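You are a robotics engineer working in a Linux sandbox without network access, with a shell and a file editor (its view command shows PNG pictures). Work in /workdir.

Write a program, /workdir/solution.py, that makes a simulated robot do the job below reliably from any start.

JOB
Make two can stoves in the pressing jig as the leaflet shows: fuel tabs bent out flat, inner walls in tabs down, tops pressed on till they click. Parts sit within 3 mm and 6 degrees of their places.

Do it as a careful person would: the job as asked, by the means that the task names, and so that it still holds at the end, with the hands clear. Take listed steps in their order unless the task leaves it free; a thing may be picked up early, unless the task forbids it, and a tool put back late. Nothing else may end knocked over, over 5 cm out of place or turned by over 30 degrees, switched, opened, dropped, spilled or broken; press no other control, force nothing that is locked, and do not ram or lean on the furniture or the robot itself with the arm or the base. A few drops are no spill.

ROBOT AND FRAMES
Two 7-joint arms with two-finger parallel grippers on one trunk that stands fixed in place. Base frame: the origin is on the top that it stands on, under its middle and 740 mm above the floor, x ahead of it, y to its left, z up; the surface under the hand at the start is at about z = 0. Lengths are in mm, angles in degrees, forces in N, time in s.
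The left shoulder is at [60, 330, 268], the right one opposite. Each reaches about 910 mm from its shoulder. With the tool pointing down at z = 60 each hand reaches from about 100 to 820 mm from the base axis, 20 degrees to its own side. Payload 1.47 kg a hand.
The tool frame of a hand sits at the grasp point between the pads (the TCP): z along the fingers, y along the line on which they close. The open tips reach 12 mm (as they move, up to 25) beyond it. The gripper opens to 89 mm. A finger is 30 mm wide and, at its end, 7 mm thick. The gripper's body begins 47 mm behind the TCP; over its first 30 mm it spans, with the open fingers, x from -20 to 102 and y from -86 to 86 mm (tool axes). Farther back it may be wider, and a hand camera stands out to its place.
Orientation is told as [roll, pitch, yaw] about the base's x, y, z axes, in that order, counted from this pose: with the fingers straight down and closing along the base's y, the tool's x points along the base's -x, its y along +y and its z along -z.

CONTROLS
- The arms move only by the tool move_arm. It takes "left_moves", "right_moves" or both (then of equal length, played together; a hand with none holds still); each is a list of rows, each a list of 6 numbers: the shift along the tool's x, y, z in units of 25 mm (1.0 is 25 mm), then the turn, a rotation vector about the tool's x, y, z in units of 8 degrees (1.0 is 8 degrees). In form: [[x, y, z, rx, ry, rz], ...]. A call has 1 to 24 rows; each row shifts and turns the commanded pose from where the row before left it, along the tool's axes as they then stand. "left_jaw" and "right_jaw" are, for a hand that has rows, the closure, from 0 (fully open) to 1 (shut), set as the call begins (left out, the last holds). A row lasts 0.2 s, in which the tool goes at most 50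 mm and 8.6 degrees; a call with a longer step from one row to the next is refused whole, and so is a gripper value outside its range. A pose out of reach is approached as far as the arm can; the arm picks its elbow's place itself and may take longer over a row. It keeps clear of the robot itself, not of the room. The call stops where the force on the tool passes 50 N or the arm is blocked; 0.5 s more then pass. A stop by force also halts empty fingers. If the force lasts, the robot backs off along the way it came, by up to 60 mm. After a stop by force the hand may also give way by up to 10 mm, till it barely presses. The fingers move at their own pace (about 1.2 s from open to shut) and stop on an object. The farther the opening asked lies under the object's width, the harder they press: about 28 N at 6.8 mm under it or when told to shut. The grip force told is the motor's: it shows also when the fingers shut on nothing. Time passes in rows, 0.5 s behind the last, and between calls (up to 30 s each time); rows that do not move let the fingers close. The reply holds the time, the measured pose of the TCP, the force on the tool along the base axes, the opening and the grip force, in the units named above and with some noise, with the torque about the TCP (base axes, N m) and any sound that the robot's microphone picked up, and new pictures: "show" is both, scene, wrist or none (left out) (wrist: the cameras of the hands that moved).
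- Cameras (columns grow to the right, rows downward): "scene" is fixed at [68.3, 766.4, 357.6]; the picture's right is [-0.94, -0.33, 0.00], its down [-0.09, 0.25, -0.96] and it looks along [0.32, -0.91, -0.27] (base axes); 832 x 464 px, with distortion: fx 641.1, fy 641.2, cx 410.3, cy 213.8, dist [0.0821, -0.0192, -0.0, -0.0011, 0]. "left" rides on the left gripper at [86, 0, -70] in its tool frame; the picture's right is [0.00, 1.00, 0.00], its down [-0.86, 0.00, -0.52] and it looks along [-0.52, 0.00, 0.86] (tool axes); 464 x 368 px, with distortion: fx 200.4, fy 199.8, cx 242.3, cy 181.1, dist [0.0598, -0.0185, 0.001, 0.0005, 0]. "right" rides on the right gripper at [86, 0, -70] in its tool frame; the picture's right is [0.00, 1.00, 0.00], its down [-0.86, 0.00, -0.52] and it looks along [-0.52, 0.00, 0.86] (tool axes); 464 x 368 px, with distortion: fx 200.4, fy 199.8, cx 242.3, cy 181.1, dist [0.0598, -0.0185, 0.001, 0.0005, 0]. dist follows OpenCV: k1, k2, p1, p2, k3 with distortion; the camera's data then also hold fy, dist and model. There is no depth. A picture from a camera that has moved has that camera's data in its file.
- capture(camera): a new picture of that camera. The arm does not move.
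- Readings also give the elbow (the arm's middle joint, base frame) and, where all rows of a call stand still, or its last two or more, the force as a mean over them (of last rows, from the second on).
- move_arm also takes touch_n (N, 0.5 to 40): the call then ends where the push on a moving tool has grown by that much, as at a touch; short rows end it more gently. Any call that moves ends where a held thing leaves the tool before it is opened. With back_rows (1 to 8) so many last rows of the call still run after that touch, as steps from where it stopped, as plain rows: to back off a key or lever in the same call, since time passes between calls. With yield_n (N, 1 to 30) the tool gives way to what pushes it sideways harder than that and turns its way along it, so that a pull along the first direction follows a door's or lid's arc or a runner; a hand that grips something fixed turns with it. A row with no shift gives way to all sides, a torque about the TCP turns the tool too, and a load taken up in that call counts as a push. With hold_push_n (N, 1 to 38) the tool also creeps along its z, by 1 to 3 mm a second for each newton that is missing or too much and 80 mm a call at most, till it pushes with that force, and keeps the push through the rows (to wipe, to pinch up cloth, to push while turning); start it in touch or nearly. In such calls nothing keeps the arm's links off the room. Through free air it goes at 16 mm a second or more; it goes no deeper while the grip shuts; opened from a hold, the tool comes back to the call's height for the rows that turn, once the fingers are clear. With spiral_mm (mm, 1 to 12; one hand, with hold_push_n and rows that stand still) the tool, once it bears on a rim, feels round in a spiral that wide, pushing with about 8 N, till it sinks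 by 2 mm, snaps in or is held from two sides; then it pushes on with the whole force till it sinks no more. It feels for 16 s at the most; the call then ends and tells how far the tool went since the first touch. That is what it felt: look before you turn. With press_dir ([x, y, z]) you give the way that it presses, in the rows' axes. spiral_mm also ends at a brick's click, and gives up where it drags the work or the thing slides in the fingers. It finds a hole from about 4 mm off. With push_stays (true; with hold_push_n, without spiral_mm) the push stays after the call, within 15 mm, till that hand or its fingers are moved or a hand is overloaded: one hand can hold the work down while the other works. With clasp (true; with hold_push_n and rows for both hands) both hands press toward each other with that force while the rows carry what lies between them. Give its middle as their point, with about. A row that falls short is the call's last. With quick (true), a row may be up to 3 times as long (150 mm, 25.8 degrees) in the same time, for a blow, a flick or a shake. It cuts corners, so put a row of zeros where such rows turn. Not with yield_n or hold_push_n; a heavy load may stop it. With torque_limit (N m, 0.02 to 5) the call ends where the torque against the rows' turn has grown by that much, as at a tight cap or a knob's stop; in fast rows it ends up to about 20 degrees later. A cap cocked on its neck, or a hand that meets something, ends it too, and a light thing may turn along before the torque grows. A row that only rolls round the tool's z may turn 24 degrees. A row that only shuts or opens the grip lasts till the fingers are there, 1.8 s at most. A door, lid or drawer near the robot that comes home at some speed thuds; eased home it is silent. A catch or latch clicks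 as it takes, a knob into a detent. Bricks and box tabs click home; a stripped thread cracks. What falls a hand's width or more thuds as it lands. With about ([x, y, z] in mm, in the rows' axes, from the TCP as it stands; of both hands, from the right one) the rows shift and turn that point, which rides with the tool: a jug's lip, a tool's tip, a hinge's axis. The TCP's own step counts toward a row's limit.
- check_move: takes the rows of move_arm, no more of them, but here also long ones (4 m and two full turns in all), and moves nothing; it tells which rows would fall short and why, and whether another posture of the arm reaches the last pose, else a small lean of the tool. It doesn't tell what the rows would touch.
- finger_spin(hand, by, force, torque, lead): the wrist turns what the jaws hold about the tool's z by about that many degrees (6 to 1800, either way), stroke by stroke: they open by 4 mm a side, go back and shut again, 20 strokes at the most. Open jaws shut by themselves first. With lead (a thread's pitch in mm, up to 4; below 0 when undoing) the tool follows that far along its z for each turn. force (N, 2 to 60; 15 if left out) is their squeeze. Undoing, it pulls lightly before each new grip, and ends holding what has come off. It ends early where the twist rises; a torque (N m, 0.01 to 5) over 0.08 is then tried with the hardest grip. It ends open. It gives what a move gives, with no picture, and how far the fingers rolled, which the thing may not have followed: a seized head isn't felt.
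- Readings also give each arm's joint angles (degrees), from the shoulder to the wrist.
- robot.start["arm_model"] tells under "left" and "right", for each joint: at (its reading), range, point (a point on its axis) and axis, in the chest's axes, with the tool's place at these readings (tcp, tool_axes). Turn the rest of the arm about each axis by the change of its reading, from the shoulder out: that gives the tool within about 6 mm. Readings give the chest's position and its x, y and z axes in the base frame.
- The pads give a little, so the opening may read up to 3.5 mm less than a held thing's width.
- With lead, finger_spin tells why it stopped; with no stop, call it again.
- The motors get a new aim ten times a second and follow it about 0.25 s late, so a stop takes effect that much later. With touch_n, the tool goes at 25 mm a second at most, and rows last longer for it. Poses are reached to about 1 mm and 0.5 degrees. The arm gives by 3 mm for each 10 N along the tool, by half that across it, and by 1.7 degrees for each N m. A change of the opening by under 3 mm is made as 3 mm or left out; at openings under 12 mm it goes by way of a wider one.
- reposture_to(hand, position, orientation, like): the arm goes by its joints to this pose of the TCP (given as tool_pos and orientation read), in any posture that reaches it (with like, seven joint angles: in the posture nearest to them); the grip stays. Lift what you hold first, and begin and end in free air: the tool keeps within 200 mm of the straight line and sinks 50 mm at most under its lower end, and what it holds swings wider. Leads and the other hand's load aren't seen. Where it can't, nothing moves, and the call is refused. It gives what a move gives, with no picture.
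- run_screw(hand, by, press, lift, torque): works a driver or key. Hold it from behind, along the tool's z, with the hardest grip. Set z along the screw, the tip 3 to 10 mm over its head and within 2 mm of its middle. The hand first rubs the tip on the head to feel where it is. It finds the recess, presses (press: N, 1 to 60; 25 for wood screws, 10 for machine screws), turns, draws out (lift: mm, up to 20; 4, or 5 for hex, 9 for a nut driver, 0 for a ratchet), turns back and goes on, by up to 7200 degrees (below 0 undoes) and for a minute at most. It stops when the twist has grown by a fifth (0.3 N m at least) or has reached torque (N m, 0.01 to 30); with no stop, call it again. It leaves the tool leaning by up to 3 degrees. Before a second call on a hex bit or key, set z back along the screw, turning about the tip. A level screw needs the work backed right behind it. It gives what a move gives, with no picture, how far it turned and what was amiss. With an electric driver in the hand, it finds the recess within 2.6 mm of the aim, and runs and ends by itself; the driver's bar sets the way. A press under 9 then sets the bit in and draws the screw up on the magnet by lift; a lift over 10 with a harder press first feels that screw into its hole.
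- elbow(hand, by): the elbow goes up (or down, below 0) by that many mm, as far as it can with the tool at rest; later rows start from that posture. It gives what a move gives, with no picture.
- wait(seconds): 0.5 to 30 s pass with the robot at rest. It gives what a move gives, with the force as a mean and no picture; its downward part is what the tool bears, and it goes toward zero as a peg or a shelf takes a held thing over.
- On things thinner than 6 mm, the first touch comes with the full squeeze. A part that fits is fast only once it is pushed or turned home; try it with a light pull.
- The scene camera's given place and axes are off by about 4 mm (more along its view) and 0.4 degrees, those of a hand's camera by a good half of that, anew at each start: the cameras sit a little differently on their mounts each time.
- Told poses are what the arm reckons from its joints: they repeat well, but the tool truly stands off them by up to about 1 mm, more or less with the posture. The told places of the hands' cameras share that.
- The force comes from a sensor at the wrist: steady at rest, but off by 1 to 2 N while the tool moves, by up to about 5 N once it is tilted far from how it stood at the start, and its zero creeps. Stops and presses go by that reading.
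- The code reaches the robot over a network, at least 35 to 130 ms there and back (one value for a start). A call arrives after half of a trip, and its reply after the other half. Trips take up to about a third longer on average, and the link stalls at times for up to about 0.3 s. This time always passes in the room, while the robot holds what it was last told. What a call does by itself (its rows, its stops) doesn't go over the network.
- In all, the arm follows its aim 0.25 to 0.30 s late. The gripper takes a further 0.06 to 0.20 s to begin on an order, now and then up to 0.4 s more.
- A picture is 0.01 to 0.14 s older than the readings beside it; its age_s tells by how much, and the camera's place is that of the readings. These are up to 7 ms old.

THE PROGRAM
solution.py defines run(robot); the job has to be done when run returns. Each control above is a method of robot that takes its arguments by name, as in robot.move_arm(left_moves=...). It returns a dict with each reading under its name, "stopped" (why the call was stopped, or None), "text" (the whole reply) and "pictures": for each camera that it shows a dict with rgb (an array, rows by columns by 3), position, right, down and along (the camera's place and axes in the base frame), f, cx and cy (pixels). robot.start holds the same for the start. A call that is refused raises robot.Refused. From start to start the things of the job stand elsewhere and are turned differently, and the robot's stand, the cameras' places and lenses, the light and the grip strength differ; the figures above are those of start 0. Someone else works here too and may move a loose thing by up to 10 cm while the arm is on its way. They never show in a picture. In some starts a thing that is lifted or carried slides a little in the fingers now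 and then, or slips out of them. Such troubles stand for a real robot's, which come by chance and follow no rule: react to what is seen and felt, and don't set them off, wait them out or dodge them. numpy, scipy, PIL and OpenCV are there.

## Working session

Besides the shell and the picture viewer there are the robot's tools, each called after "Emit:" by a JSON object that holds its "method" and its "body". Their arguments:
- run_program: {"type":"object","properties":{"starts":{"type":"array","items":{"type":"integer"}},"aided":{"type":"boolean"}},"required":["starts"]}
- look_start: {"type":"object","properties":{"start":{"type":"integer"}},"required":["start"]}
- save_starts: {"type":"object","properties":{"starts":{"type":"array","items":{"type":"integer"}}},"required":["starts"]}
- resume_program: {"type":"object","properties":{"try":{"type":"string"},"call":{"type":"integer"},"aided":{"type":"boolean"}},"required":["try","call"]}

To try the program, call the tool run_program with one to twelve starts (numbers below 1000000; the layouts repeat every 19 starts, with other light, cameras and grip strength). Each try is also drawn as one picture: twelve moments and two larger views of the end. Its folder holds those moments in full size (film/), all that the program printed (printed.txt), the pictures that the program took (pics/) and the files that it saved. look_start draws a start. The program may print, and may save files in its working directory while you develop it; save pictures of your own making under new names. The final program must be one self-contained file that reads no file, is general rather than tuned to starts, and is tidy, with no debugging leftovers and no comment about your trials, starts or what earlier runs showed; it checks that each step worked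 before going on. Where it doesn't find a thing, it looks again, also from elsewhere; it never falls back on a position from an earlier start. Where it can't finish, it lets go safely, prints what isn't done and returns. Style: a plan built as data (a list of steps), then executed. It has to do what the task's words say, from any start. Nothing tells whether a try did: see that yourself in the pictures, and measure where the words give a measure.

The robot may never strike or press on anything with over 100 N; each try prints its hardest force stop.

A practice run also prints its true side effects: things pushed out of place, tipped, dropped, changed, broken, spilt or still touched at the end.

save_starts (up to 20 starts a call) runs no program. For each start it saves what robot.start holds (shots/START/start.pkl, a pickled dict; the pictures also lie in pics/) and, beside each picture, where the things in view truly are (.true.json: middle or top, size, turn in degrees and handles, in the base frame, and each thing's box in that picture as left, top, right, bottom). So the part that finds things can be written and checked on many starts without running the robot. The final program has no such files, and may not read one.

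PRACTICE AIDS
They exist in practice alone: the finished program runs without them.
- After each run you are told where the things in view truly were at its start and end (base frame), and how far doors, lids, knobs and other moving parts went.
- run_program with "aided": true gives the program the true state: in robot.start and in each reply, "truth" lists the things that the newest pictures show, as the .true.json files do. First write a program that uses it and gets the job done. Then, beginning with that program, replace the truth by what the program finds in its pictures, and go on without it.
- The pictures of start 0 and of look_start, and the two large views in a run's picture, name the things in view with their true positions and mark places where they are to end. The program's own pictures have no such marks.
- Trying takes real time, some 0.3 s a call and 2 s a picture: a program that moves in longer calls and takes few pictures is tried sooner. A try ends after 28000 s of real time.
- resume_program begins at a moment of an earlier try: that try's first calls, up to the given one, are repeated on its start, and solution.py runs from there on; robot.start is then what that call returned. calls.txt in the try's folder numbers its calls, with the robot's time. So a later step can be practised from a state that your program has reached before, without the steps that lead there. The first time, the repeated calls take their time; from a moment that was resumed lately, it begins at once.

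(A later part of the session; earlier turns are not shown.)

```bash
cd /workdir/dev; cat src/c_sight.py src/d_parts.py
```

```text
class View:
    """A hand camera's picture. Colours are told by their tint: log(R/G) and log(G/B), less the wood's."""

    def __init__(self, picture, arm, tool_pose, opening):
        self.arm = arm
        self.place = np.array(picture["position"], float)
        self.axes = np.array([picture["right"], picture["down"], picture["along"]], float).T
        self.focal = np.array([picture["f"], picture["fy"]])
        self.centre = np.array([picture["cx"], picture["cy"]])
        self.lens = picture["dist"]
        self.rgb = cv2.GaussianBlur(picture["rgb"].astype(np.float32), (0, 0), 0.7) + 6
        logs = np.log(cv2.GaussianBlur(self.rgb, (0, 0), 0.7))
        self.tint = logs[..., :2] - logs[..., 1:]
        self.clear = np.zeros(self.rgb.shape[:2], np.uint8)
        self.clear[3:-40, 3:-3] = 1
        for finger in finger_pieces(opening):
            self.cover(tool_pose[0] + finger @ tool_pose[1].T)

    def eye(self, mount_error=None):
        error = self.arm.mount_error if mount_error is None else mount_error
        return self.place + self.axes @ error[:3], self.axes @ Rotation.from_rotvec(np.radians(error[3:])).as_matrix()

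    def project(self, points, mount_error=None):
        place, axes = self.eye(mount_error)
        local = (points - place) @ axes
        x, y = np.moveaxis(np.clip(local[..., :2] / np.maximum(local[..., 2:], 1), -1.7, 1.7), -1, 0)
        k1, k2, p1, p2, k3 = self.lens
        r2 = np.minimum(x * x + y * y, 2.6)
        bend = 1 + r2 * (k1 + r2 * (k2 + r2 * k3))
        return self.centre + self.focal * np.stack([x * bend + 2 * p1 * x * y + p2 * (r2 + 2 * x * x),
                                                    y * bend + 2 * p2 * x * y + p1 * (r2 + 2 * y * y)], -1)

    def cover(self, points):
        """Marks what a convex thing hides."""
        hull = cv2.convexHull(self.project(points.reshape(-1, 3)).round().astype(np.int32))
        cv2.fillConvexPoly(self.clear, hull, 0)
        cv2.polylines(self.clear, [hull], True, 0, 5)

    def without(self, parts):
        """This view with what the parts hide left out."""
        view = copy(self)
        view.clear = self.clear.copy()
        for part in parts:
            view.cover(part.middle + part.shape.rings(12) @ part.axes.T)
        return view

    @cached_property
    def classes(self):
        """For each pixel, how surely it is green paint, yellow paint, bare metal and the jig's orange."""
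        a, b = np.moveaxis(self.tint - self.arm.wood_tint, -1, 0)
        paint, green = ramp(b - 1.15 * a, 0.1, 0.26), ramp(-a - 0.2 * b, -0.04, 0.04)
        return np.stack([paint * green, paint * (1 - green), (1 - paint) * ramp(-a - b, 0.14, 0.3),
                         (1 - paint) * ramp(a + b, 0.1, 0.22)], -1)

    def pixels(self, image, points):
        """The image's values at these points of the room, and whether the camera has them in sight."""
        uv = self.project(points)
        column = np.clip(uv[..., 0] + 0.5, 0, image.shape[1] - 1).astype(int)
        row = np.clip(uv[..., 1] + 0.5, 0, image.shape[0] - 1).astype(int)
        return image[row, column], self.clear[row, column]

    def find_edges(self, uv, outward, steps, reach):
        """Searches across an outline for the expected steps in tint. Gives their offsets and strengths."""
        offsets = np.arange(-reach - 1, reach + 1.1, 0.5)
        line = uv[:, None] + offsets[:, None] * outward[:, None]
        along = outward[:, None, ::-1] * [1, -1]
        maps = [(line + side * along).astype(np.float32) for side in (0, -1.2, 1.2)]
        rgb = sum(cv2.remap(self.rgb, at, None, cv2.INTER_LINEAR, borderMode=cv2.BORDER_REPLICATE) for at in maps)
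        fall = (rgb[:, :-4] - rgb[:, 4:]) / rgb.mean(1, keepdims=True)
        tint = np.sum((fall[..., :2] - fall[..., 1:]) * unit(steps)[:, None], -1)
        strength = np.maximum(tint + 0.2 * np.abs(fall.mean(-1)), 0)
        offsets, index = offsets[2:-2], np.arange(len(uv))
        best = np.clip(np.argmax(strength * (1 - 0.5 * (offsets / reach) ** 2), 1), 1, len(offsets) - 2)
        before, peak, after = (strength[index, best + i] for i in (-1, 0, 1))
        shift = np.clip((after - before) / np.maximum(4 * peak - 2 * before - 2 * after, 1e-6), -1, 1)
        seen = cv2.remap(self.clear, maps[0], None, cv2.INTER_NEAREST).min(1)
        return offsets[best] + shift / 2, peak * seen, seen


def fit_edges(views, outline, project, x, spread, reaches):
    """Shifts the numbers x till a model's outline lies on the edges in the views.

    outline(view, x) gives model points, their tangents, points on their inner side and the steps in tint.
    Gives x, the share of the outline in sight that was found, and the uncertainty left in x.
    """
    x, start, spread = np.array(x, float), np.array(x, float), np.asarray(spread, float)
    for reach in reaches:
        slopes, offsets, strengths, in_sight = [], [], [], 0
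        for view in views:
            points, tangents, inner, steps = outline(view, x)
            uv = project(view, points, x)
            outward = unit(project(view, points + 0.3 * unit(tangents), x) - uv)[:, ::-1] * [1, -1]
            outward *= np.sign(np.sum(outward * (uv - project(view, inner, x)), 1, keepdims=True))
            offset, strength, seen = view.find_edges(uv, outward, steps, reach)
            slopes.append([np.sum((project(view, points, x + d) - uv) * outward, 1) * 100 for d in np.eye(len(x)) / 100])
            offsets.append(offset)
            strengths.append(strength)
            in_sight += int(seen.sum())
        J, offsets, trust = np.hstack(slopes).T, np.concatenate(offsets), ramp(np.concatenate(strengths), 0.015, 0.09)
        step = np.zeros(len(x))
        for width in (reach, reach / 2, reach / 3, reach / 4):
            weight = trust / (1 + ((offsets - J @ step) / max(width, 0.5)) ** 2) ** 2 / 2
            normal = J.T * weight @ J + np.diag(spread ** -2.0)
            step = np.linalg.solve(normal, J.T @ (weight * offsets) + (start - x) / spread ** 2)
        x += step
    found = np.sum((np.abs(offsets - J @ step) < 1.0) & (trust > 0.15))
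    return x, found / max(in_sight, 20), np.sqrt(np.diag(np.linalg.inv(normal)))


def plan_view(views, z):
    """The views' classes laid on a level plane and averaged, with the place of each cell."""
    x, y = np.meshgrid(np.arange(20, 640, MAP_CELL), np.arange(-640, 640, MAP_CELL), indexing="ij")
    places = np.stack([x, y, np.full_like(x, z)], -1).astype(float)
    total, count = 0, 0
    for view in views:
        classes, seen = view.pixels(view.classes, places)
        weight = seen * (unit(view.place - places)[..., 2] > 0.6)
        total, count = total + classes * weight[..., None], count + weight
    return (total / np.maximum(count, 1)[..., None]).astype(np.float32), places


@dataclass
class Jig:
    """Where the jig stands, and with it the board."""
    middle: np.ndarray
    yaw: float
    green_side: int

    @property
    def axes(self):
        return turn(UP, self.yaw)

    def point(self, x, y, z):
        return self.middle + np.stack(np.broadcast_arrays(x, y, z), -1) @ self.axes.T

    def side(self, colour):
        return self.green_side if colour == "green" else -self.green_side

    def well(self, colour):
        return self.point(0, self.side(colour) * WELL_Y, WELL_Z)

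    @classmethod
    def search(cls, views):
        """The best match for the jig's orange top and its two labels, or None."""
        classes, places = plan_view(views, JIG_Z)
        x, y = np.meshgrid(*[np.arange(-160, 161, MAP_CELL)] * 2, indexing="ij")
        best, found = 0.9, None
        for yaw in range(-40, 41, 4):
            local = np.stack([x, y, 0 * x], -1) @ turn(UP, yaw)
            outside = np.max(np.abs(local[..., :2]) - JIG_HALF, -1)
            top, border = outside < 0, (outside > 0) & (outside < 22)
            labels = [np.max(np.abs(local[..., :2] - (LABEL_X, side * WELL_Y)) - LABEL_HALF, -1) < 1 for side in (1, -1)]
            orange = cv2.filter2D(classes[..., 3], -1, top / top.sum() - border / border.sum())
            paint = [cv2.filter2D(classes[..., :2].copy(), -1, label / label.sum()) for label in labels]
            for side in (1, -1):
                match = orange + (paint[::side][0][..., 0] + paint[::side][1][..., 1]) / 2
                if match.max() > best:
                    best, found = match.max(), cls(level(places.reshape(-1, 3)[match.argmax()]), float(yaw), side)
        return found

    def outline(self, view):
        """The edges of the top and the labels. Where a side face shows, only the light changes."""
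        points, tangents, inner, steps = rectangle((0, 0), JIG_HALF, 5.0, TINTS["orange"])
        outward = np.cross(tangents, UP)
        steps[np.sum(((view.place - self.middle) @ self.axes - points) * outward, 1) > 0] = 0
        labels = [rectangle((LABEL_X, self.side(c) * WELL_Y), LABEL_HALF, 2.5, TINTS[c] - TINTS["orange"]) for c in COLOURS]
        return [np.vstack(column) for column in zip((points, tangents, inner, steps), *labels)]

    def refit(self, views, reaches=(5, 3, 2, 2), spread=3.0, calibrate=False):
        """Fits the jig's place, and if asked the error in the mount of the camera that took the views."""
        def project(view, points, x):
            return view.project(level(x) + points @ turn(UP, x[2]).T, x[3:] if calibrate else None)

        start, spreads = [*self.middle[:2], self.yaw], [spread, spread, spread / 2]
        if calibrate:
            start, spreads = [*start, *views[0].arm.mount_error], spreads + [2.5] * 3 + [0.4] * 3
        x, found, _ = fit_edges(views, lambda view, x: self.outline(view), project, start, spreads, reaches)
        if found < 0.6:
            return False
        self.middle, self.yaw = level(x), x[2]
        if calibrate:
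            views[0].arm.mount_error = x[3:]
        return True


def rectangle(middle, half, spacing, tint):
    """The outline of a rectangle on the jig's top, for fit_edges."""
    corners = np.array([[*(np.multiply(half, signs) + middle), JIG_Z] for signs in ((1, 1), (-1, 1), (-1, -1), (1, -1))])
    points, tangents = [], []
    for a, b in zip(corners, np.roll(corners, -1, 0)):
        length = np.linalg.norm(b - a)
        for along in np.linspace(3, length - 3, int(length / spacing)):
            points.append(a + (b - a) * along / length)
            tangents.append(b - a)
    return np.array(points), np.array(tangents), np.tile(corners.mean(0), (len(points), 1)), np.tile(tint, (len(points), 1))


@dataclass
class Shape:
    """A can part as a body of revolution: (radius, height) from its foot up, painted between two heights."""
    profile: tuple
    painted: tuple
    width: float
    tube: bool = False

    @property
    def height(self):
        return self.profile[-1][1]

    def rings(self, count):
        round_about = heading(np.arange(count) * 360 / count)
        return np.array([radius * round_about + (height - self.height / 2) * UP for radius, height in self.profile])

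    @cached_property
    def patches(self):
        """Patches of the surface: places, normals times areas, and what each colour class is worth there."""
        paint, metal, hollow = (1, 1, -0.3, 0, -0.35), (-0.3, -0.3, 1, 0, -0.35), (-0.6, -0.6, 0.3, 0, 0)
        corners = np.array([(0, 0), *self.profile, (0, self.height)], float)
        places, normals, worths = [], [], []
        for a, b in zip(corners, corners[1:]):
            count = int(np.ceil(np.linalg.norm(b - a) / 5.5))
            for i in range(count):
                radius, height = a + (b - a) * (i + 0.5) / count
                n = int(np.ceil(radius * 0.75)) + 1
                round_about = heading((np.arange(n) + i / 2) * 360 / n)
                places.append(radius * round_about + (height - self.height / 2) * UP)
                normals.append(((b - a)[1] * round_about - (b - a)[0] * UP) * 2 * np.pi * radius / n / count)
                worths += [paint if self.painted[0] < height < self.painted[1] else hollow if self.tube else metal] * n
        return np.vstack(places), np.vstack(normals), np.array(worths, float)


SHAPES = {"bottom": Shape(((22.0, 0), (28.8, 7.8), (28.8, 27)), (7.8, 27), 59.6),
          "top": Shape(((27.3, 0), (28.5, 20), (25.5, 27), (22.5, 31), (23.7, 35)), (0, 31), 56.9),
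          "wall": Shape(((20.5, 0), (20.5, 36)), (0, 36), 42.8, tube=True)}
TAB_HINGE, TAB_START = 30.0, 25.0


@dataclass(eq=False)
class Part:
    """A part's middle and axes. z runs from its foot to its rim; a wall's x points at its first tab."""
    kind: str
    colour: str
    middle: np.ndarray
    axes: np.ndarray
    in_tool: tuple = None
    failed_grips: tuple = ()
    flat_tabs: int = 0
    fresh: bool = False
    lost: bool = False

    @property
    def shape(self):
        return SHAPES[self.kind]

    @property
    def axis(self):
        return self.axes[:, 2]

    @property
    def upper_axis(self):
        return self.axis if self.axis[2] > 0 else -self.axis

    def tab(self, number):
        return self.axes @ heading(120.0 * number)

    def __str__(self):
        return f"{self.colour} {self.kind}"

    def distance(self, points):
        radius = self.shape.width / 2 + (5 if self.shape.tube else 0)
        return cylinder_distance(points, self.middle - self.axis * self.shape.height / 2, self.axis, radius, self.shape.height)

    def match(self, views, middles, axes):
        """For each pose, the area in the views that speaks for it, and by how much green leads over yellow."""
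        places, normals, worths = self.shape.patches
        places, normals = middles[:, None] + places @ np.swapaxes(axes, 1, 2), normals @ np.swapaxes(axes, 1, 2)
        score = greenness = 0
        for view in views:
            classes, seen = view.pixels(view.classes, places)
            area = seen * np.maximum(np.sum(normals * unit(view.place - places), -1), 0)
            score += np.sum(area * (np.sum(classes * worths[:, :4], -1) + worths[:, 4]), 1)
            greenness += np.sum(area * (classes[..., 0] - classes[..., 1]) * (worths[:, 0] > 0), 1)
        return score / len(views), greenness

    def search(self, views, shift=10.0, tilt=12.0):
        """Moves the pose to where the colours in the views match best. Gives the match and the colour."""
        random = np.random.default_rng(0)
        mean, spread = np.zeros(5), np.array([shift, shift, shift / 2.5, tilt, tilt])
        for count in (240, 120, 80, 60, 60, 60, 40):
            tries = mean + spread * random.standard_normal((count, 5))
            score, _ = self.match(views, *self.moved(tries))
            best = tries[np.argsort(-score)[:count // 8]]
            mean, spread = best.mean(0), 0.65 * best.std(0) + 0.35 * spread
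        self.middle, self.axes = self.moved(mean)
        score, greenness = self.match(views, self.middle[None], self.axes[None])
        return score[0], COLOURS[int(greenness[0] < 0)]

    def moved(self, x):
        return self.middle + x[..., :3], Rotation.from_rotvec(np.radians(x[..., 3:]) @ self.axes.T[:2]).as_matrix() @ self.axes

    def outline(self, view, x):
        """The silhouette, and the near side of the end that faces the camera, for fit_edges."""
        middle, axes = self.moved(x)
        eye, rings = (view.place - middle) @ axes, self.shape.rings(48)
        hull = rings.reshape(-1, 3)[cv2.convexHull(view.project(middle + rings.reshape(-1, 3) @ axes.T).astype(np.float32),
                                                   returnPoints=False)[:, 0]]
        sides = np.roll(hull, -1, 0) - hull
        pieces = np.maximum(np.linalg.norm(sides, axis=1) // 3, 1).astype(int)
        points = np.vstack([a + side * (np.arange(n)[:, None] + 0.5) / n for a, side, n in zip(hull, sides, pieces)])
        tangents = np.repeat(sides, pieces, 0)
        low, high = np.array(self.shape.painted) - self.shape.height / 2
        end = rings[-1] if eye[2] > 0 else rings[0]
        painted = (points[:, 2] > low - 0.1) & (points[:, 2] < high + 0.1) & (points[:, 2] != end[0, 2])
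        steps = np.where(painted[:, None], TINTS[self.colour], TINTS["metal"])
        near = end[np.sum(end[:, :2] * (eye - end)[:, :2], 1) > 0.2 * np.linalg.norm(end[0, :2]) * np.linalg.norm(eye)]
        inner = np.vstack([np.zeros_like(points), near * UP])
        steps = np.vstack([steps, np.tile(TINTS["metal"] - TINTS[self.colour], (len(near), 1))])
        return np.vstack([points, near]), np.vstack([tangents, np.cross(UP, near)]), inner, steps

    def refit(self, views, reaches=(5, 4, 3, 2, 2), spread=(5, 5, 5, 8, 8), above=-np.inf):
        """Fits the pose to the edges above a height. Gives the share of the outline that was found."""
        def outline(view, x):
            edges = self.outline(view, x)
            return [column[self.middle[2] + edges[0] @ self.axes[2] > above] for column in edges]

        def project(view, points, x):
            middle, axes = self.moved(x)
            return view.project(middle + points @ axes.T)

        x, found, _ = fit_edges(views, outline, project, np.zeros(5), spread, reaches)
        self.middle, self.axes = self.moved(x)
        return found

    def line_up(self, views, axis, within, above=-np.inf):
        """Takes a part that hardly leans from a direction to be in line with it."""
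        if angle_between(self.axis, axis) < within:
            self.axes = swing(self.axis, axis) @ self.axes
            self.refit(views, (3, 2, 2), (2, 2, 2, 0.01, 0.01), above)

    def stand_straight(self, views):
        self.line_up(views, np.sign(self.axis[2]) * UP, 5)

    def find_tabs(self, views, expected=None):
        """Turns a wall's axes to its tabs, near to the expected axes if there are any."""
        options, worths = [], []
        for flip in (0, 180):
            wall = replace(self, axes=self.axes @ turn(EX, flip))
            signs = np.maximum(wall.tab_signs(views, TAB_START), wall.tab_signs(views, 90))
            worths.append(sum(np.roll(signs, -40 * k) for k in range(3)))
            options.append(wall.axes @ turn(UP, np.arange(0, 360, 3)))
        options, worths = np.vstack(options), np.concatenate(worths)
        if expected is not None:
            worths -= (np.degrees(Rotation.from_matrix(expected.T @ options).magnitude()) / 30) ** 2
        self.axes = options[worths.argmax()]

    def tab_signs(self, views, angle):
        """Every 3 degrees round a wall, how much the views show a tab there that is bent out by this angle."""
        radius, half = self.shape.profile[0][0], self.shape.height / 2
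        outward = heading(np.arange(0, 360, 3))[:, None]
        across, along = (values[:, None] for values in grid((-4.0, -1.5, 1.5, 4.0), (1.5, 3.2, 5.0)))
        sin, cos = np.sin(np.radians(angle)), np.cos(np.radians(angle))
        points = outward * (radius + along * sin) + np.cross(UP, outward) * across + UP * (TAB_HINGE - half + along * cos)
        signs = 0
        for view in views:
            ray = unit((view.place - self.middle) @ self.axes - points)
            facing = np.sum(ray * (UP * sin - outward * cos), -1)
            a, b = np.sum(ray[..., :2] ** 2, -1) + 1e-9, np.sum((ray * points)[..., :2], -1)
            gap = b * b - a * (np.sum(points[..., :2] ** 2, -1) - (radius + 0.6) ** 2)
            crossings = (np.array([-1, 1])[:, None, None] * np.sqrt(np.abs(gap)) - b) / a
            height = points[..., 2] + crossings * ray[..., 2]
            on_wall = (gap > 0) & (height > -half) & (height < np.where(np.abs(crossings) < 8, TAB_HINGE - half, half + 0.6))
            hidden, backed = np.any(on_wall & (crossings > 0), 0), np.any(on_wall & (crossings < 0), 0)
            places = self.middle + points @ self.axes.T
            tint, seen = view.pixels(view.tint, places)
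            blue = np.clip(np.sum(view.arm.wood_tint - tint, -1) / 0.3, 0, 2)
            paint = view.pixels(view.classes, places)[0][..., :2].sum(-1)
            for shows, usable in ((blue, facing > 0), (paint, (facing < 0) & ~backed)):
                weight = np.abs(facing) * usable * seen * ~hidden
                beside = [(np.roll(shows, i, 0), np.roll(weight, i, 0) + 1e-3) for i in (-11, 11)]
                ground = sum(v * w for v, w in beside) / sum(w for _, w in beside)
                signs += np.mean(weight * (shows - ground), 1)
        return signs


def likely_places(views, jig):
    """Places on the table where the views show paint or bare metal, the likeliest first."""
    classes, places = plan_view(views, 26.0)
    local = (places - jig.middle) @ jig.axes
    can = classes[..., 0] + classes[..., 1] + 0.4 * classes[..., 2] * (places[..., 0] > 140)
    can[(local[..., 0] > RAIL_X + 10) | (np.abs(local[..., 1]) > TABLE_HALF)] = 0
    for side in (-1, 1):
        can[np.max(np.abs(local[..., :2] - (LABEL_X, side * WELL_Y)) - LABEL_HALF, -1) < 10] = 0
    for x, y, radius, _ in COLUMNS:
        can[np.hypot(places[..., 0] - x, places[..., 1] - y) < radius + 12] = 0
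    found = []
    while len(found) < 12:
        smooth = cv2.GaussianBlur(can, (0, 0), 16 / MAP_CELL)
        if smooth.max() < 0.025:
            break
        found.append(places.reshape(-1, 3)[smooth.argmax()])
        can[np.linalg.norm(places - found[-1], axis=-1) < 46] = 0
    return found
```

```bash
cd /workdir/dev; cat src/e_cell.py src/g_steps.py
```

```text
class Cell:
    """The robot, and what it knows of the jig and the parts."""

    def __init__(self, robot):
        self.robot, self.readings = robot, robot.start
        self.arms = [Arm(self, "left"), Arm(self, "right")]
        self.jig, self.jig_in_doubt, self.parts = None, True, {}
        self.clicks = self.surveys = 0
        self.random = np.random.default_rng(0)

    def call(self, control, **arguments):
        try:
            reply = getattr(self.robot, control)(**arguments)
        except self.robot.Refused as refusal:
            raise NoWay(f"the robot refused a move: {refusal}") from refusal
        if "left_tool_pos" in reply:
            self.readings = reply
        self.clicks += any(sound in str(reply.get("heard")) for sound in ("snap", "click"))
        for arm in self.arms:
            if arm.held:
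                arm.follow_hold()
        return reply

    def other(self, arm):
        return self.arms[arm is self.arms[0]]

    def make_way(self, arm):
        if not self.other(arm).held:
            self.other(arm).park()

    def distance(self, points, arm=None, without=None):
        """How far points are from everything known, save the given arm and part."""
        gaps = [cylinder_distance(points, np.array([x, y, 0]), UP, radius, height) for x, y, radius, height in COLUMNS]
        if arm:
            p, R = self.other(arm).pose()
            gaps.append(cylinder_distance(points, p + 25 * R[:, 2], -R[:, 2], 105, 300))
        held = [hand.held for hand in self.arms]
        gaps += [part.distance(points) for part in self.parts.values() if not (part is without or part in held or part.lost)]
        if self.jig is None:
            return np.minimum(np.min(gaps, 0), points[..., 2] - 60)
        local = (points - self.jig.middle) @ self.jig.axes
        gaps += [points[..., 2], box_distance(local, [*np.negative(BOARD_HALF), -9], [*BOARD_HALF, BOARD_Z]),
                 box_distance(local, [*np.negative(JIG_HALF), -9], [*JIG_HALF, JIG_Z]),
                 box_distance(local, [RAIL_X, -BOARD_HALF[1], -9], [*BOARD_HALF, RAIL_Z]),
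                 np.maximum((LEAFLET_X + LEAFLET_SLOPE * local[..., 2] - local[..., 0]) / np.hypot(1, LEAFLET_SLOPE),
                            local[..., 2] - LEAFLET_Z)]
        gaps += [cylinder_distance(local, np.array([POST_X, y, 0]), UP, POST_RADIUS, POST_Z) for y in (-POST_Y, POST_Y)]
        return np.min(gaps, 0)

    def room(self, arm, p, R, outline, without=None):
        """How much room a hand with this outline has in each of these poses."""
        return self.distance(p[:, None] + outline @ np.swapaxes(R, 1, 2), arm, without).min(1)

    def free_spots(self, arm):
        """Places on the board with room all round, in this arm's easy reach and clear of the jig. The best first."""
        x, y = grid(np.arange(-110, 111, 10), np.arange(-330, 331, 10))
        spots = self.jig.point(x, y, BOARD_Z)
        ring = np.vstack([radius * heading(np.arange(0, 360, 30)) for radius in (0, 25, 50, 62)]) + 18 * UP
        blocked = np.maximum(17 - self.distance(spots[:, None] + ring), 0).sum(1)
        reach = np.linalg.norm((spots - arm.chain.points[0])[:, :2], axis=1)
        cost = blocked + np.maximum(np.abs(reach - 400) - 90, 0) / 4 + np.abs(spots[:, 1]) / 25 + 100 * (np.abs(y) < 150)
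        for _ in range(6):
            best = spots[np.argmin(cost)]
            cost[np.linalg.norm(spots - best, axis=1) < 45] = np.inf
            yield best

    def survey(self):
        """Pictures of the whole table from above, from other places than the last time."""
        views = []
        for arm in self.arms:
            own = []
            for x, y in SURVEY_PLACES[self.surveys % 2]:
                R = tool_axes(90 * arm.side, 15)
                arm.go(np.array([x, y * arm.side, 340]) - R @ CAMERA_IN_TOOL, R)
                own.append(arm.picture())
            if not arm.wood_tint.any():
                arm.wood_tint = np.median(np.vstack([view.tint[view.clear > 0] for view in own]), 0)
            views += own
        self.surveys += 1
        return views

    def find_jig(self, views):
        """Finds the jig in a survey, and calibrates both hand cameras on its outline."""
        self.jig = Jig.search(views) or self.jig
        if self.jig is None:
            raise Trouble("the jig is not in sight")
        for arm in self.arms[::-1]:
            own = arm.look_at(self.jig.point(0, 0, JIG_Z), 4, 185, all_round=True)
            if len(own) < 3 or not self.refit_jig(own, (12, 8, 5, 3, 2, 2, 2), 10, calibrate=True):
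                raise Trouble("the jig's outline does not fit the pictures")
        self.jig_in_doubt = False

    def refit_jig(self, views, *settings, **options):
        return self.jig.refit([view.without(self.parts.values()) for view in views], *settings, **options)

    def close_ups(self, place, count=3):
        """Pictures of a place from the hand that gets at it best, or else from the other one."""
        def fitness(arm):
            return min(len(arm.viewpoints(place, 135).p), 70) + arm.side * place[1] / 10 + 30 * (not arm.parked())

        views = []
        for arm in sorted(self.arms, key=fitness, reverse=True):
            if len(views) < 2:
                views += arm.look_at(place, count - len(views))
        if len(views) < 2:
            raise Trouble("no camera gets a good view of a place")
        return views

    def recognise(self, place):
        """Looks closely at a place, and notes the part that is there, if any."""
        views = self.close_ups(place)
        for attitudes in ([UP], [-UP, *heading(np.arange(0, 360, 60))]):
            guesses = [Part(kind, None, place, frame(axis, EX + 0.3 * EY)) for kind in SHAPES for axis in attitudes]
            matches = [guess.search(views) for guess in guesses]
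            best = int(np.argmax([score for score, _ in matches]))
            seen = replace(guesses[best], colour=matches[best][1], fresh=True)
            if matches[best][0] > LEAST_MATCH and seen.refit(views) > LEAST_OUTLINE:
                part = self.parts.setdefault((seen.colour, seen.kind), seen)
                part.middle, part.axes, part.lost, part.flat_tabs = seen.middle, seen.axes, False, 0
                part.stand_straight(views)
                if part.shape.tube:
                    part.find_tabs(views)
                return part
        return None

    def take_stock(self, wanted, views=None):
        """Searches the table until the wanted parts are found."""
        def missing():
            return [key for key in wanted if key not in self.parts or self.parts[key].lost]

        for thorough in (False, False, True):
            if not missing():
                return
            for place in likely_places(views or self.survey(), self.jig):
                known = any(not part.lost and np.linalg.norm((part.middle - place)[:2]) < 34 for part in self.parts.values())
                if missing() and (thorough or not known):
                    self.recognise(place)
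            views = None
        if missing():
            raise Trouble("not found: " + ", ".join(" ".join(key) for key in missing()))

    def measure(self, part, above=-np.inf):
        """Measures a part where it is expected. Gives the views, or None if it is not there."""
        views = self.close_ups(part.middle + 8 * UP)
        if np.linalg.norm((part.middle - self.jig.middle)[:2]) < 100:
            self.refit_jig(views)
        seen, part.fresh = replace(part), False
        score, colour = seen.search(views, 4, 5) if above < 0 else (np.inf, part.colour)
        if score < LEAST_MATCH or colour != part.colour or seen.refit(views, above=above) < LEAST_OUTLINE:
            return None
        if above < 0:
            seen.stand_straight(views)
            if seen.shape.tube:
                seen.find_tabs(views, part.axes)
        part.middle, part.axes, part.fresh = seen.middle, seen.axes, True
        return views

    def find(self, colour, kind):
        """A part with its present pose, wherever it has got to."""
        part = self.parts[colour, kind]
        if not part.lost and not part.fresh and not self.measure(part):
            part.lost = True
        self.take_stock([(colour, kind)])
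        part.fresh = False
        return part


def survey_table(cell):
    views = cell.survey()
    if cell.jig_in_doubt:
        cell.find_jig(views)
    cell.take_stock([(colour, kind) for colour in COLOURS for kind in SHAPES], views)
    for part in cell.parts.values():
        part.fresh = False


def seat_of(cell, part):
    return level(cell.jig.well(part.colour), SEAT_Z[part.kind])


def is_seated(cell, part, lean=5.0):
    return np.linalg.norm(part.middle - seat_of(cell, part)) < 3 and angle_between(part.upper_axis, UP) < lean


def bring_to_seat(cell, arm, above, inside, force):
    """Lowers the held part from one height over its seat to another. Where it catches on a rim, it tries beside."""
    part = arm.held
    carry_over(cell, arm, seat_of(cell, part), -UP if part.shape.tube else UP, above + 35)
    check_aim(cell, arm)
    hold_over(arm, seat_of(cell, part) + (above + 15) * UP)
    for offset in [np.zeros(3), *1.4 * heading(np.arange(0, 360, 60)), *2.7 * heading(np.arange(30, 360, 60))]:
        hold_over(arm, seat_of(cell, part) + offset + above * UP)
        if not lower_part(arm, SEAT_Z[part.kind] + inside, force, 1.2):
            return
        arm.move(level(arm.aim[0], arm.pose()[0][2] + 4))
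    raise Trouble(f"the {part} does not go into its place")


def seat_bottom(cell, colour):
    bottom = stand(cell, colour, "bottom", UP)
    if not is_seated(cell, bottom):
        arm = pick_up(cell, bottom, grips_from_above(bottom, (13, 9.5, 6.5)))
        bring_to_seat(cell, arm, 14, 5, 4.0)
        lower_part(arm, SEAT_Z["bottom"] - 5, 3.0, 1.0)
        release(arm)
    cell.measure(bottom, JIG_Z + 3)
    if bottom.fresh and not is_seated(cell, bottom, 1.8):
        press(cell, bottom.middle - (bottom.shape.height / 2 - DOME_HEIGHT) * UP, 4, drag=4.5 * unit(level(bottom.axis)))
        cell.measure(bottom, JIG_Z + 3)
    if not bottom.fresh or not is_seated(cell, bottom):
        raise Trouble(f"the {bottom} is not seated in its well")


def turn_wall_over(cell, colour):
    stand(cell, colour, "wall", -UP).fresh = True


def bend_next_tab(cell, wall):
    """Takes the wall with a finger in line with the tab, bends the tab on an edge of the jig and sets the wall down."""
    def suits(arm, p, R):
        hold = ((wall.middle - p)[:, None] @ R)[:, 0], np.swapaxes(R, 1, 2) @ wall.axes
        return np.max([Edge.of(cell.jig, side).worth(cell, arm, wall, hold) for side in (-1, 1)], 0)

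    arm = pick_up(cell, wall, grips_from_above(wall, (BENDING_DEPTH,), wall.tab(wall.flat_tabs)), suits)
    hold = wall.in_tool[0][None], wall.in_tool[1][None]
    side = max((-1, 1), key=lambda side: Edge.of(cell.jig, side).worth(cell, arm, wall, hold)[0])
    arm.go(*Edge.of(cell.jig, side).tool_pose(arm, 3, 45, BENDING_LEAN))
    check_aim(cell, arm)
    edge = Edge.of(cell.jig, side)
    flatten_tab(arm, edge, open_tab(arm, edge))
    wall.flat_tabs += 1
    set_down(cell, arm, -UP)


def bend_tabs(cell, colour, count):
    """Sees to it that so many of the wall's tabs are flat. A wall that was lost from sight has all done again."""
    for _ in range(6):
        wall = stand(cell, colour, "wall", -UP)
        if wall.flat_tabs >= count:
            wall.fresh = True
            return wall
        bend_next_tab(cell, wall)
    raise Trouble(f"the tabs of the {wall} are not all flat")


def insert_wall(cell, colour):
    wall = bend_tabs(cell, colour, 3)
    arm = pick_up(cell, wall, grips_from_above(wall, (9,)))
    bring_to_seat(cell, arm, 25, 15, 1.5)
    lower_part(arm, SEAT_Z["wall"] + 6, 1.5, 2.5)
    lower_part(arm, SEAT_Z["wall"] - 4, 2.0, 1.2)
    release(arm)
    if not cell.measure(wall, BOTTOM_RIM_Z + 2) or not is_seated(cell, wall):
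        raise Trouble(f"the {wall} is not seated in its bottom")


def put_top_on(cell, colour):
    top = stand(cell, colour, "top", UP)
    arm = pick_up(cell, top, grips_from_above(top, (22,)))
    cell.clicks = 0
    bring_to_seat(cell, arm, 21, 12, 3.0)
    lower_part(arm, SEAT_Z["top"] + 5, 4.0, 1.2)
    release(arm)
    top.middle = seat_of(cell, top)
    if not cell.measure(top, BOTTOM_RIM_Z + 4):
        raise Trouble(f"the {top} is not on its bottom")


def press_top(cell, colour):
    top = cell.parts[colour, "top"]
    push = press(cell, top.middle + (top.shape.height / 2 - LID_DEPTH) * UP, 42, lambda: cell.clicks)
    if not cell.clicks:
        raise Trouble(f"the {top} did not click under {push:.0f} N")
    if not cell.measure(top, BOTTOM_RIM_Z + 4) or not is_seated(cell, top):
        raise Trouble(f"the {top} does not sit straight")


def park_hands(cell):
    for arm in cell.arms:
        arm.park()


PLAN = [("find the jig and the parts", survey_table)]
PLAN += [(f"seat the {colour} bottom in its well", seat_bottom, colour) for colour in COLOURS]
for colour in COLOURS:
    PLAN += [(f"turn the {colour} wall tabs down", turn_wall_over, colour)]
    PLAN += [(f"bend tab {number} of the {colour} wall flat", bend_tabs, colour, number) for number in (1, 2, 3)]
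PLAN += [(f"put the {colour} wall into its bottom", insert_wall, colour) for colour in COLOURS]
for colour in COLOURS:
    PLAN += [(f"put the {colour} top on", put_top_on, colour), (f"press the {colour} top till it clicks", press_top, colour)]


def free_hands(cell):
    """Lifts both hands clear, and stands on the board what they hold."""
    for arm in cell.arms:
        arm.aim = arm.pose()
        arm.rise()
    for arm in cell.arms:
        if arm.held:
            set_down(cell, arm, UP * np.sign(arm.held.axis @ -arm.aim[1][:, 2]))


def carry_out(cell, words, step, *arguments):
    """Tries a step a few times, after each trouble with freed hands. Tells whether it worked."""
    for attempt in range(ATTEMPTS):
        try:
            if attempt or any(arm.held for arm in cell.arms):
                free_hands(cell)
            if cell.jig_in_doubt and cell.parts:
                cell.find_jig(cell.survey())
            step(cell, *arguments)
            return True
        except Trouble as trouble:
            print(f"Trouble at '{words}': {trouble}")
    return False


def run(robot):
    cell = Cell(robot)
    for index, entry in enumerate(PLAN):
        if not carry_out(cell, *entry):
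            print("Not done:", "; ".join(words for words, *_ in PLAN[index:]))
            break
    carry_out(cell, "take the hands clear", park_hands)
```

```bash
cd /workdir/dev; cat src/f_moves.py
```

```text
@dataclass
class Grips:
    """Tool poses to take a part in, each with the opening to come in with and a worth."""
    p: np.ndarray
    R: np.ndarray
    opening: np.ndarray
    worth: np.ndarray
    approach: np.ndarray


def grips_from_above(part, depths, closing=None):
    """Grips along the part's axis, with the tips so far below its upper end, closing any way or the given one."""
    up = part.upper_axis
    spin, depth, gap = grid(np.arange(0, 360, 15) if closing is None else (0, 180), depths, (14, 9, 6))
    R = turn(up, spin) @ frame(-up, EX if closing is None else np.cross(closing, up))
    p = part.middle + (part.shape.height / 2 - depth + reach_of_tips(part.shape.width))[:, None] * up
    return Grips(p, R, part.shape.width + gap, gap - 1.5 * np.abs(depth - depths[0]), up)


def grips_past_tabs(wall):
    """Grips on a wall with its tabs up. They lean if they can, so that the pads' edges pass well under two tabs."""
    attitudes = np.array([(lean, spin) for lean in (30, 20, 40) for spin in (0, -10, 10)] + [(12, 0), (6, 0), (0, 0)])
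    tab, attitude, flip, length, opening = grid(range(3), range(len(attitudes)), (0, 180), (18, 13), (64, 56, 51))
    lean, spin = attitudes[attitude].T
    R = wall.axes @ tool_axes(120 * tab + spin, lean)
    past_axis = np.interp(lean, (0, 20, 40), (3.5, -1, -3.5)) - np.abs(spin) / 10
    edge = wall.middle + wall.shape.height / 2 * wall.axis + past_axis[:, None] * unit(np.cross(R[:, :, 1], -wall.axis))
    p = edge - 15 * R[:, :, 0] + (length - reach_of_tips(wall.shape.width))[:, None] * R[:, :, 2]
    worth = length + np.minimum(opening, 60) * 1.5 - (lean - 30) ** 2 / 20 - np.abs(spin) - flip / 60
    return Grips(p, R @ turn(UP, flip), opening, worth, wall.axis)


def rank_grips(cell, part, grips, later):
    """The grips that a hand gets to, as (arm, index), the best first."""
    room = np.zeros(len(grips.p))
    for opening in np.unique(grips.opening):
        some = grips.opening == opening
        outline = np.vstack([hand_points(opening), hand_points(part.shape.width)])
        room[some] = np.min([cell.room(None, grips.p[some] + back * grips.approach, grips.R[some], outline, part)
                             for back in (0, 15, 30, APPROACH)], 0)
    free = np.flatnonzero(room > 0)
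    p, R, options = grips.p[free], grips.R[free], []
    for arm in cell.arms if len(free) else ():
        before = p + APPROACH * grips.approach
        margin, q = arm.ease((arm.raised(before, R), R), (before, R), (p, R))
        worth = (grips.worth[free] + 4 * np.minimum(room[free], 7) + np.minimum(margin, 30) / 3 - arm.joint_way(q) / 60
                 + arm.side * part.middle[1] / 25 + 5 * (not arm.parked()) + (later(arm, p, R) if later else 0))
        for hand, axes in part.failed_grips:
            worth -= 25 * (hand is arm) * (np.abs(R - axes).max((1, 2)) < 0.25)
        options += [(worth[i], arm, free[i]) for i in np.flatnonzero((margin > 3) & np.isfinite(worth))]
    return [option[1:] for option in sorted(options, key=lambda option: -option[0])]


def pick_up(cell, part, grips, later=None):
    """Takes a part in the best grip, by either hand. later(arm, p, R) adds how well grips suit what follows."""
    for _ in range(8):
        options = rank_grips(cell, part, grips, later)
        if not options:
            break
        arm, i = options[0]
        part.failed_grips += ((arm, grips.R[i]),)
        try:
            arm.go(grips.p[i] + APPROACH * grips.approach, grips.R[i])
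        except NoWay:
            continue
        check_still_there(arm, part)
        arm.set_jaws(grips.opening[i])
        if not arm.settle(grips.p[i], touch=5):
            raise Trouble(f"the fingers met something on their way to the {part}")
        arm.take_hold(part)
        arm.move(arm.aim[0] + APPROACH * grips.approach, step=15, rest=2)
        part.failed_grips = ()
        return arm
    raise Trouble(f"no hand gets at the {part}")


def check_still_there(arm, part):
    seen = replace(part)
    found = seen.refit([arm.picture()], (5, 3, 2), (3, 3, 0.5, 0.5, 0.5))
    if found < 0.25 or np.linalg.norm(seen.middle - part.middle) > 4:
        raise Trouble(f"the {part} is no longer where it was")


def check_hold(arm):
    """Looks whether the part has slid in the fingers, and allows for that. Gives the view."""
    view, part, seen = arm.picture(), arm.held, replace(arm.held)
    if seen.refit([view], (7, 5, 3, 2), (3, 3, 3, 4, 4)) > LEAST_OUTLINE:
        seen.line_up([view], part.axis, 4.5)
        if np.linalg.norm(seen.middle - part.middle) > 1.8 or angle_between(seen.axis, part.axis) > 1:
            arm.note_hold(seen.middle, seen.axes)
    return view


def check_aim(cell, arm):
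    """Corrects the hold and the jig's place by a last look, since the board is loose."""
    if not cell.refit_jig([check_hold(arm)], spread=1.5):
        cell.jig_in_doubt = True
        raise Trouble("the jig is no longer where it was")


def carry_over(cell, arm, middle, axis, height):
    """Brings the held part to a height over a pose, turned about its axis as suits the arm best."""
    part = arm.held
    axes = turn(axis, np.arange(0, 360, 15)) @ swing(part.axis, axis) @ part.axes
    p, R = arm.pose_for(middle, axes)
    margin, q = arm.ease((arm.raised(p + height * UP, R), R), (p, R))
    room = np.min([cell.room(arm, p, R, hand_points(part.shape.width + gap), None) for gap in (0, 14)], 0)
    worth = np.minimum(margin, 35) + 2 * np.minimum(room, 20) - arm.joint_way(q) / 15
    for i in np.argsort(-worth)[:8]:
        if margin[i] > 3:
            try:
                return arm.go(p[i] + height * UP, R[i])
            except NoWay:
                continue
    raise NoWay(f"the {arm.name} arm cannot bring the {part} to its place")


def hold_over(arm, middle):
    """Holds the part upright with its middle at a place in free air, and takes the force there as zero."""
    if not arm.settle(*arm.pose_for(middle, swing(arm.held.upper_axis, UP) @ arm.held.axes)):
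        raise Trouble(f"the {arm.held} cannot be brought to its place")
    arm.tare()


def lower_part(arm, z, force, step=0.8):
    """Lowers the held part's middle to a height. Tells whether this force stopped it earlier."""
    return arm.feel_down(z + arm.pose()[0][2] - arm.held.middle[2], force, step)


def release(arm):
    arm.aim = arm.pose()[0], arm.aim[1]
    arm.let_go()
    arm.move(arm.aim[0] + APPROACH * UP, step=15)


def set_down(cell, arm, axis):
    """Stands the held part on a free spot of the board, with its axis up or down."""
    part = arm.held
    for spot in cell.free_spots(arm):
        middle = spot + part.shape.height / 2 * UP
        try:
            carry_over(cell, arm, middle, axis, 25)
        except NoWay:
            continue
        check_hold(arm)
        hold_over(arm, middle + 5 * UP)
        if not lower_part(arm, middle[2] - 8, 2.0, 1.5):
            raise Trouble(f"the {part} did not meet the board")
        return release(arm)
    raise Trouble(f"there is no place to set the {part} down")


def hand_over(cell, giver, depth):
    """The other hand takes the part by its far end, with its fingers across the giver's."""
    part, taker = giver.held, cell.other(giver)
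    far = -part.axis if part.axis @ giver.aim[1][:, 2] < 0 else part.axis
    x, y, z, slope, spin, flip = grid((340, 390), (-40, 40), (210, 260, 310), (-25, 0, 25), np.arange(0, 360, 30), (-1, 1))
    middle = np.stack([x, y, z], -1).astype(float)
    toward = turn(EX, slope) @ (EY * taker.side)
    start = frame(far, giver.aim[1][:, 1])
    give_p, give_R = giver.pose_for(middle, frame(toward, EX) @ turn(UP, spin) @ start.T @ part.axes)
    take_R = frame(-toward, give_R[:, :, 1] * flip[:, None])
    take_p = middle + (part.shape.height / 2 - depth + reach_of_tips(part.shape.width)) * toward
    back = APPROACH * toward
    margin = np.minimum(giver.ease((give_p, give_R), (give_p - back, give_R))[0],
                        taker.ease((take_p + back, take_R), (take_p, take_R))[0])
    room = np.minimum(*(cell.room(None, p, R, hand_points(66)) for p, R in ((give_p, give_R), (take_p, take_R))))
    worth = np.minimum(margin, 35) + np.minimum(room - 50, 0) - z / 15 + 3 * cell.random.random(len(z))
    giver.rise()
    for i in np.argsort(-worth)[:10]:
        try:
            taker.park()
            giver.travel(give_p[i], give_R[i])
            taker.travel(take_p[i] + back[i], take_R[i])
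        except NoWay:
            continue
        taker.set_jaws(part.shape.width + 24)
        if not taker.settle(take_p[i], touch=5):
            taker.move(take_p[i] + back[i])
            raise Trouble(f"the {part} was not where the other hand reached for it")
        in_giver, giver.held = part.in_tool, None
        try:
            taker.take_hold(part)
        except Trouble:
            giver.held, part.in_tool = part, in_giver
            taker.move(take_p[i] + back[i])
            raise
        giver.set_jaws(part.shape.width + 24)
        giver.move(give_p[i] - back[i], step=15)
        giver.park()
        return taker
    raise Trouble(f"the hands cannot meet to turn the {part} over")


def stand(cell, colour, kind, axis):
    """Finds a part, and sees to it that it stands with its axis up or down as given."""
    part = cell.find(colour, kind)
    if angle_between(part.axis, axis) > 150:
        giver = pick_up(cell, part, grips_past_tabs(part) if part.shape.tube else grips_from_above(part, (10,)))
        set_down(cell, hand_over(cell, giver, BENDING_DEPTH if part.shape.tube else 10), axis)
        part = cell.find(colour, kind)
    if angle_between(part.axis, axis) > 30:
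        raise Trouble(f"the {part} does not stand the right way up")
    return part


@dataclass
class Edge:
    """The middle of one of the jig's long edges, where a tab is bent."""
    point: np.ndarray
    inward: np.ndarray

    @classmethod
    def of(cls, jig, side):
        return cls(jig.point(side * JIG_HALF[0], 0, JIG_Z), -side * jig.axes[:, 0])

    def wall_pose(self, wall, over, up, lean):
        """The wall's pose, leaning away from the jig, with its rim at the next tab so far over the edge and above it."""
        tilt = turn(np.cross(self.inward, UP), lean)
        axis, outward = tilt @ -UP, tilt @ self.inward
        middle = self.point + over * self.inward + up * UP - (axis * wall.shape.height + outward * wall.shape.width) / 2
        return middle, frame(axis, outward) @ turn(UP, -120 * wall.flat_tabs)

    def tool_pose(self, arm, over, up, lean=0.0):
        return arm.pose_for(*self.wall_pose(arm.held, over, up, lean))

    def offset(self, arm, lean=0.0):
        """How far the held wall's rim stands over the edge and above it, by reckoning."""
        return np.array([self.inward, UP]) @ (arm.pose()[0] - self.tool_pose(arm, 0, 0, lean)[0])

    def worth(self, cell, arm, wall, in_tool):
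        """How well an arm works here with a wall in each of these holds."""
        poses = []
        for over, up, lean in ((3, 70, BENDING_LEAN), (0, -6, BENDING_LEAN), (-2, -7, 0)):
            middle, axes = self.wall_pose(wall, over, up, lean)
            R = axes @ np.swapaxes(in_tool[1], 1, 2)
            poses.append((middle - (R @ in_tool[0][..., None])[..., 0], R))
        margin = arm.ease(*poses)[0]
        room = np.min([cell.room(None, p + 12 * UP, R, hand_points(wall.shape.width), wall) for p, R in poses], 0)
        return np.where((margin > 5) & (room > 4), np.minimum(margin, 30) / 2 + 10 * (self.inward[0] > 0), -np.inf)


def touch_with_rim(arm, edge, over, lean=0.0):
    """Lowers the wall till its rim meets the jig. Gives the height at which it does, by reckoning."""
    arm.move(*edge.tool_pose(arm, over, 12, lean))
    arm.settle(*edge.tool_pose(arm, over, 4 if lean else 2.5, lean))
    arm.tare()
    if arm.pose()[0][2] > arm.aim[0][2] + 1 or not arm.feel_down(edge.tool_pose(arm, over, -5, lean)[0][2], 1.5, 1.2):
        raise Trouble("the wall's rim did not meet the jig where it should")
    return edge.offset(arm, lean)[1]


def open_tab(arm, edge):
    """Pushes the leaning wall down till the edge slides off its rim onto the tab and bends it half way.

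    Gives how far the rim then stands over the edge by reckoning, where in truth it has just cleared it.
    """
    touch_with_rim(arm, edge, 3.5, BENDING_LEAN)
    first_touch = arm.pose()[0]
    for count in range(45):
        force, push = arm.force(), min(8.5 + 0.3 * max(count - 12, 0), 16)
        sunk, over = (arm.pose()[0] - first_touch) @ arm.held.axis, edge.offset(arm, BENDING_LEAN)[0]
        if sunk > 4.0:
            arm.move(*edge.tool_pose(arm, over - 1, 12, BENDING_LEAN), step=6)
            return over
        if abs(over) > 7:
            break
        down = np.clip((push - force[2]) * 0.35, -1, 1.5 if sunk < 1.5 else 0.8)
        out = np.clip((-force @ edge.inward - (0.2 if sunk < 1.5 else 1.0)) * 0.4, -0.7, 0.7)
        arm.nudge(-down * UP - out * edge.inward)
    raise Trouble("the jig's edge did not catch the tab")


def press_tab(arm, edge, over, rim):
    """Lowers the upright wall along the jig's side till the opened tab lies flat on the jig's top.

    Gives the height that the rim got down to, by reckoning.
    """
    arm.move(*edge.tool_pose(arm, over + 8, rim + 2))
    arm.settle(*edge.tool_pose(arm, over, rim + 1.5))
    arm.nudge(-3 * UP)
    for _ in range(8):
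        if -arm.force() @ edge.inward > 1.0 or arm.force()[2] > 2.5:
            break
        arm.nudge(0.8 * edge.inward)
    depth, bending = rim - edge.offset(arm)[1], 6.0
    for _ in range(24):
        force, before = arm.force(), depth
        if depth > 6.5 or force[2] > (7 if depth < 1.2 else 14 if depth < 5.2 else bending + 3.5):
            break
        against_side = -force @ edge.inward
        arm.nudge(0.4 * (int(against_side < 1.0) - int(against_side > 3.0)) * edge.inward - 0.8 * UP)
        depth = rim - edge.offset(arm)[1]
        if before + 0.4 < depth < 5.4 and force[2] > 2:
            bending = arm.force()[2]
    push = arm.force()[2]
    arm.move(*edge.tool_pose(arm, edge.offset(arm)[0] - 1.5, 12), step=6)
    if push < 3 or depth < 1.2:
        raise Trouble("the jig's top did not meet the tab")
    return rim - depth


def flatten_tab(arm, edge, over):
    """Presses the opened tab till it lies flat, which shows in how far the rim gets below the jig's top."""
    rim = touch_with_rim(arm, edge, over + 6)
    over += rim * np.sin(np.radians(BENDING_LEAN)) - 2.0
    for _ in range(3):
        lowest, rim_before = press_tab(arm, edge, over, rim), rim
        rim = touch_with_rim(arm, edge, over + 8)
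        if min(rim, rim_before) - lowest > 5.3:
            return arm.move(arm.aim[0] + 30 * UP, step=10)
    raise Trouble("the tab does not go flat")


def press(cell, place, most, done=lambda: False, drag=None):
    """Presses on a place with the shut fingers, till done() or up to a force, and then drags it if asked to."""
    arm = max(cell.arms, key=lambda arm: arm.side * place[1])
    R = tool_axes(np.arange(0, 360, 15))
    p = np.tile(place + reach_of_tips(0) * UP, (len(R), 1))
    margin, q = arm.ease((arm.raised(p, R), R), (p, R))
    best = np.argmax(np.minimum(margin, 40) - arm.joint_way(q) / 15 + cell.random.random(len(R)))
    arm.go(p[best] + APPROACH * UP, R[best])
    arm.set_jaws(0)
    if not arm.settle(p[best] + 4 * UP, touch=4):
        arm.move(arm.aim[0] + 3 * UP, rest=2)
    arm.tare()
    for _ in range(60):
        force = arm.force()
        if done() or force[2] > most or arm.pose()[0][2] < p[best, 2] - 8:
            break
        arm.nudge(give_way(force) - (0.0 if np.linalg.norm(force[:2]) > 3 else 1.0) * UP)
    push = arm.force()[2]
    if drag is not None:
        arm.nudge(drag)
    while arm.force()[2] > 4 and arm.aim[0][2] < p[best, 2] + 15:
        arm.nudge(give_way(arm.force()) + 2 * UP)
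    arm.move(arm.aim[0] + APPROACH * UP, step=12)
    return push
```

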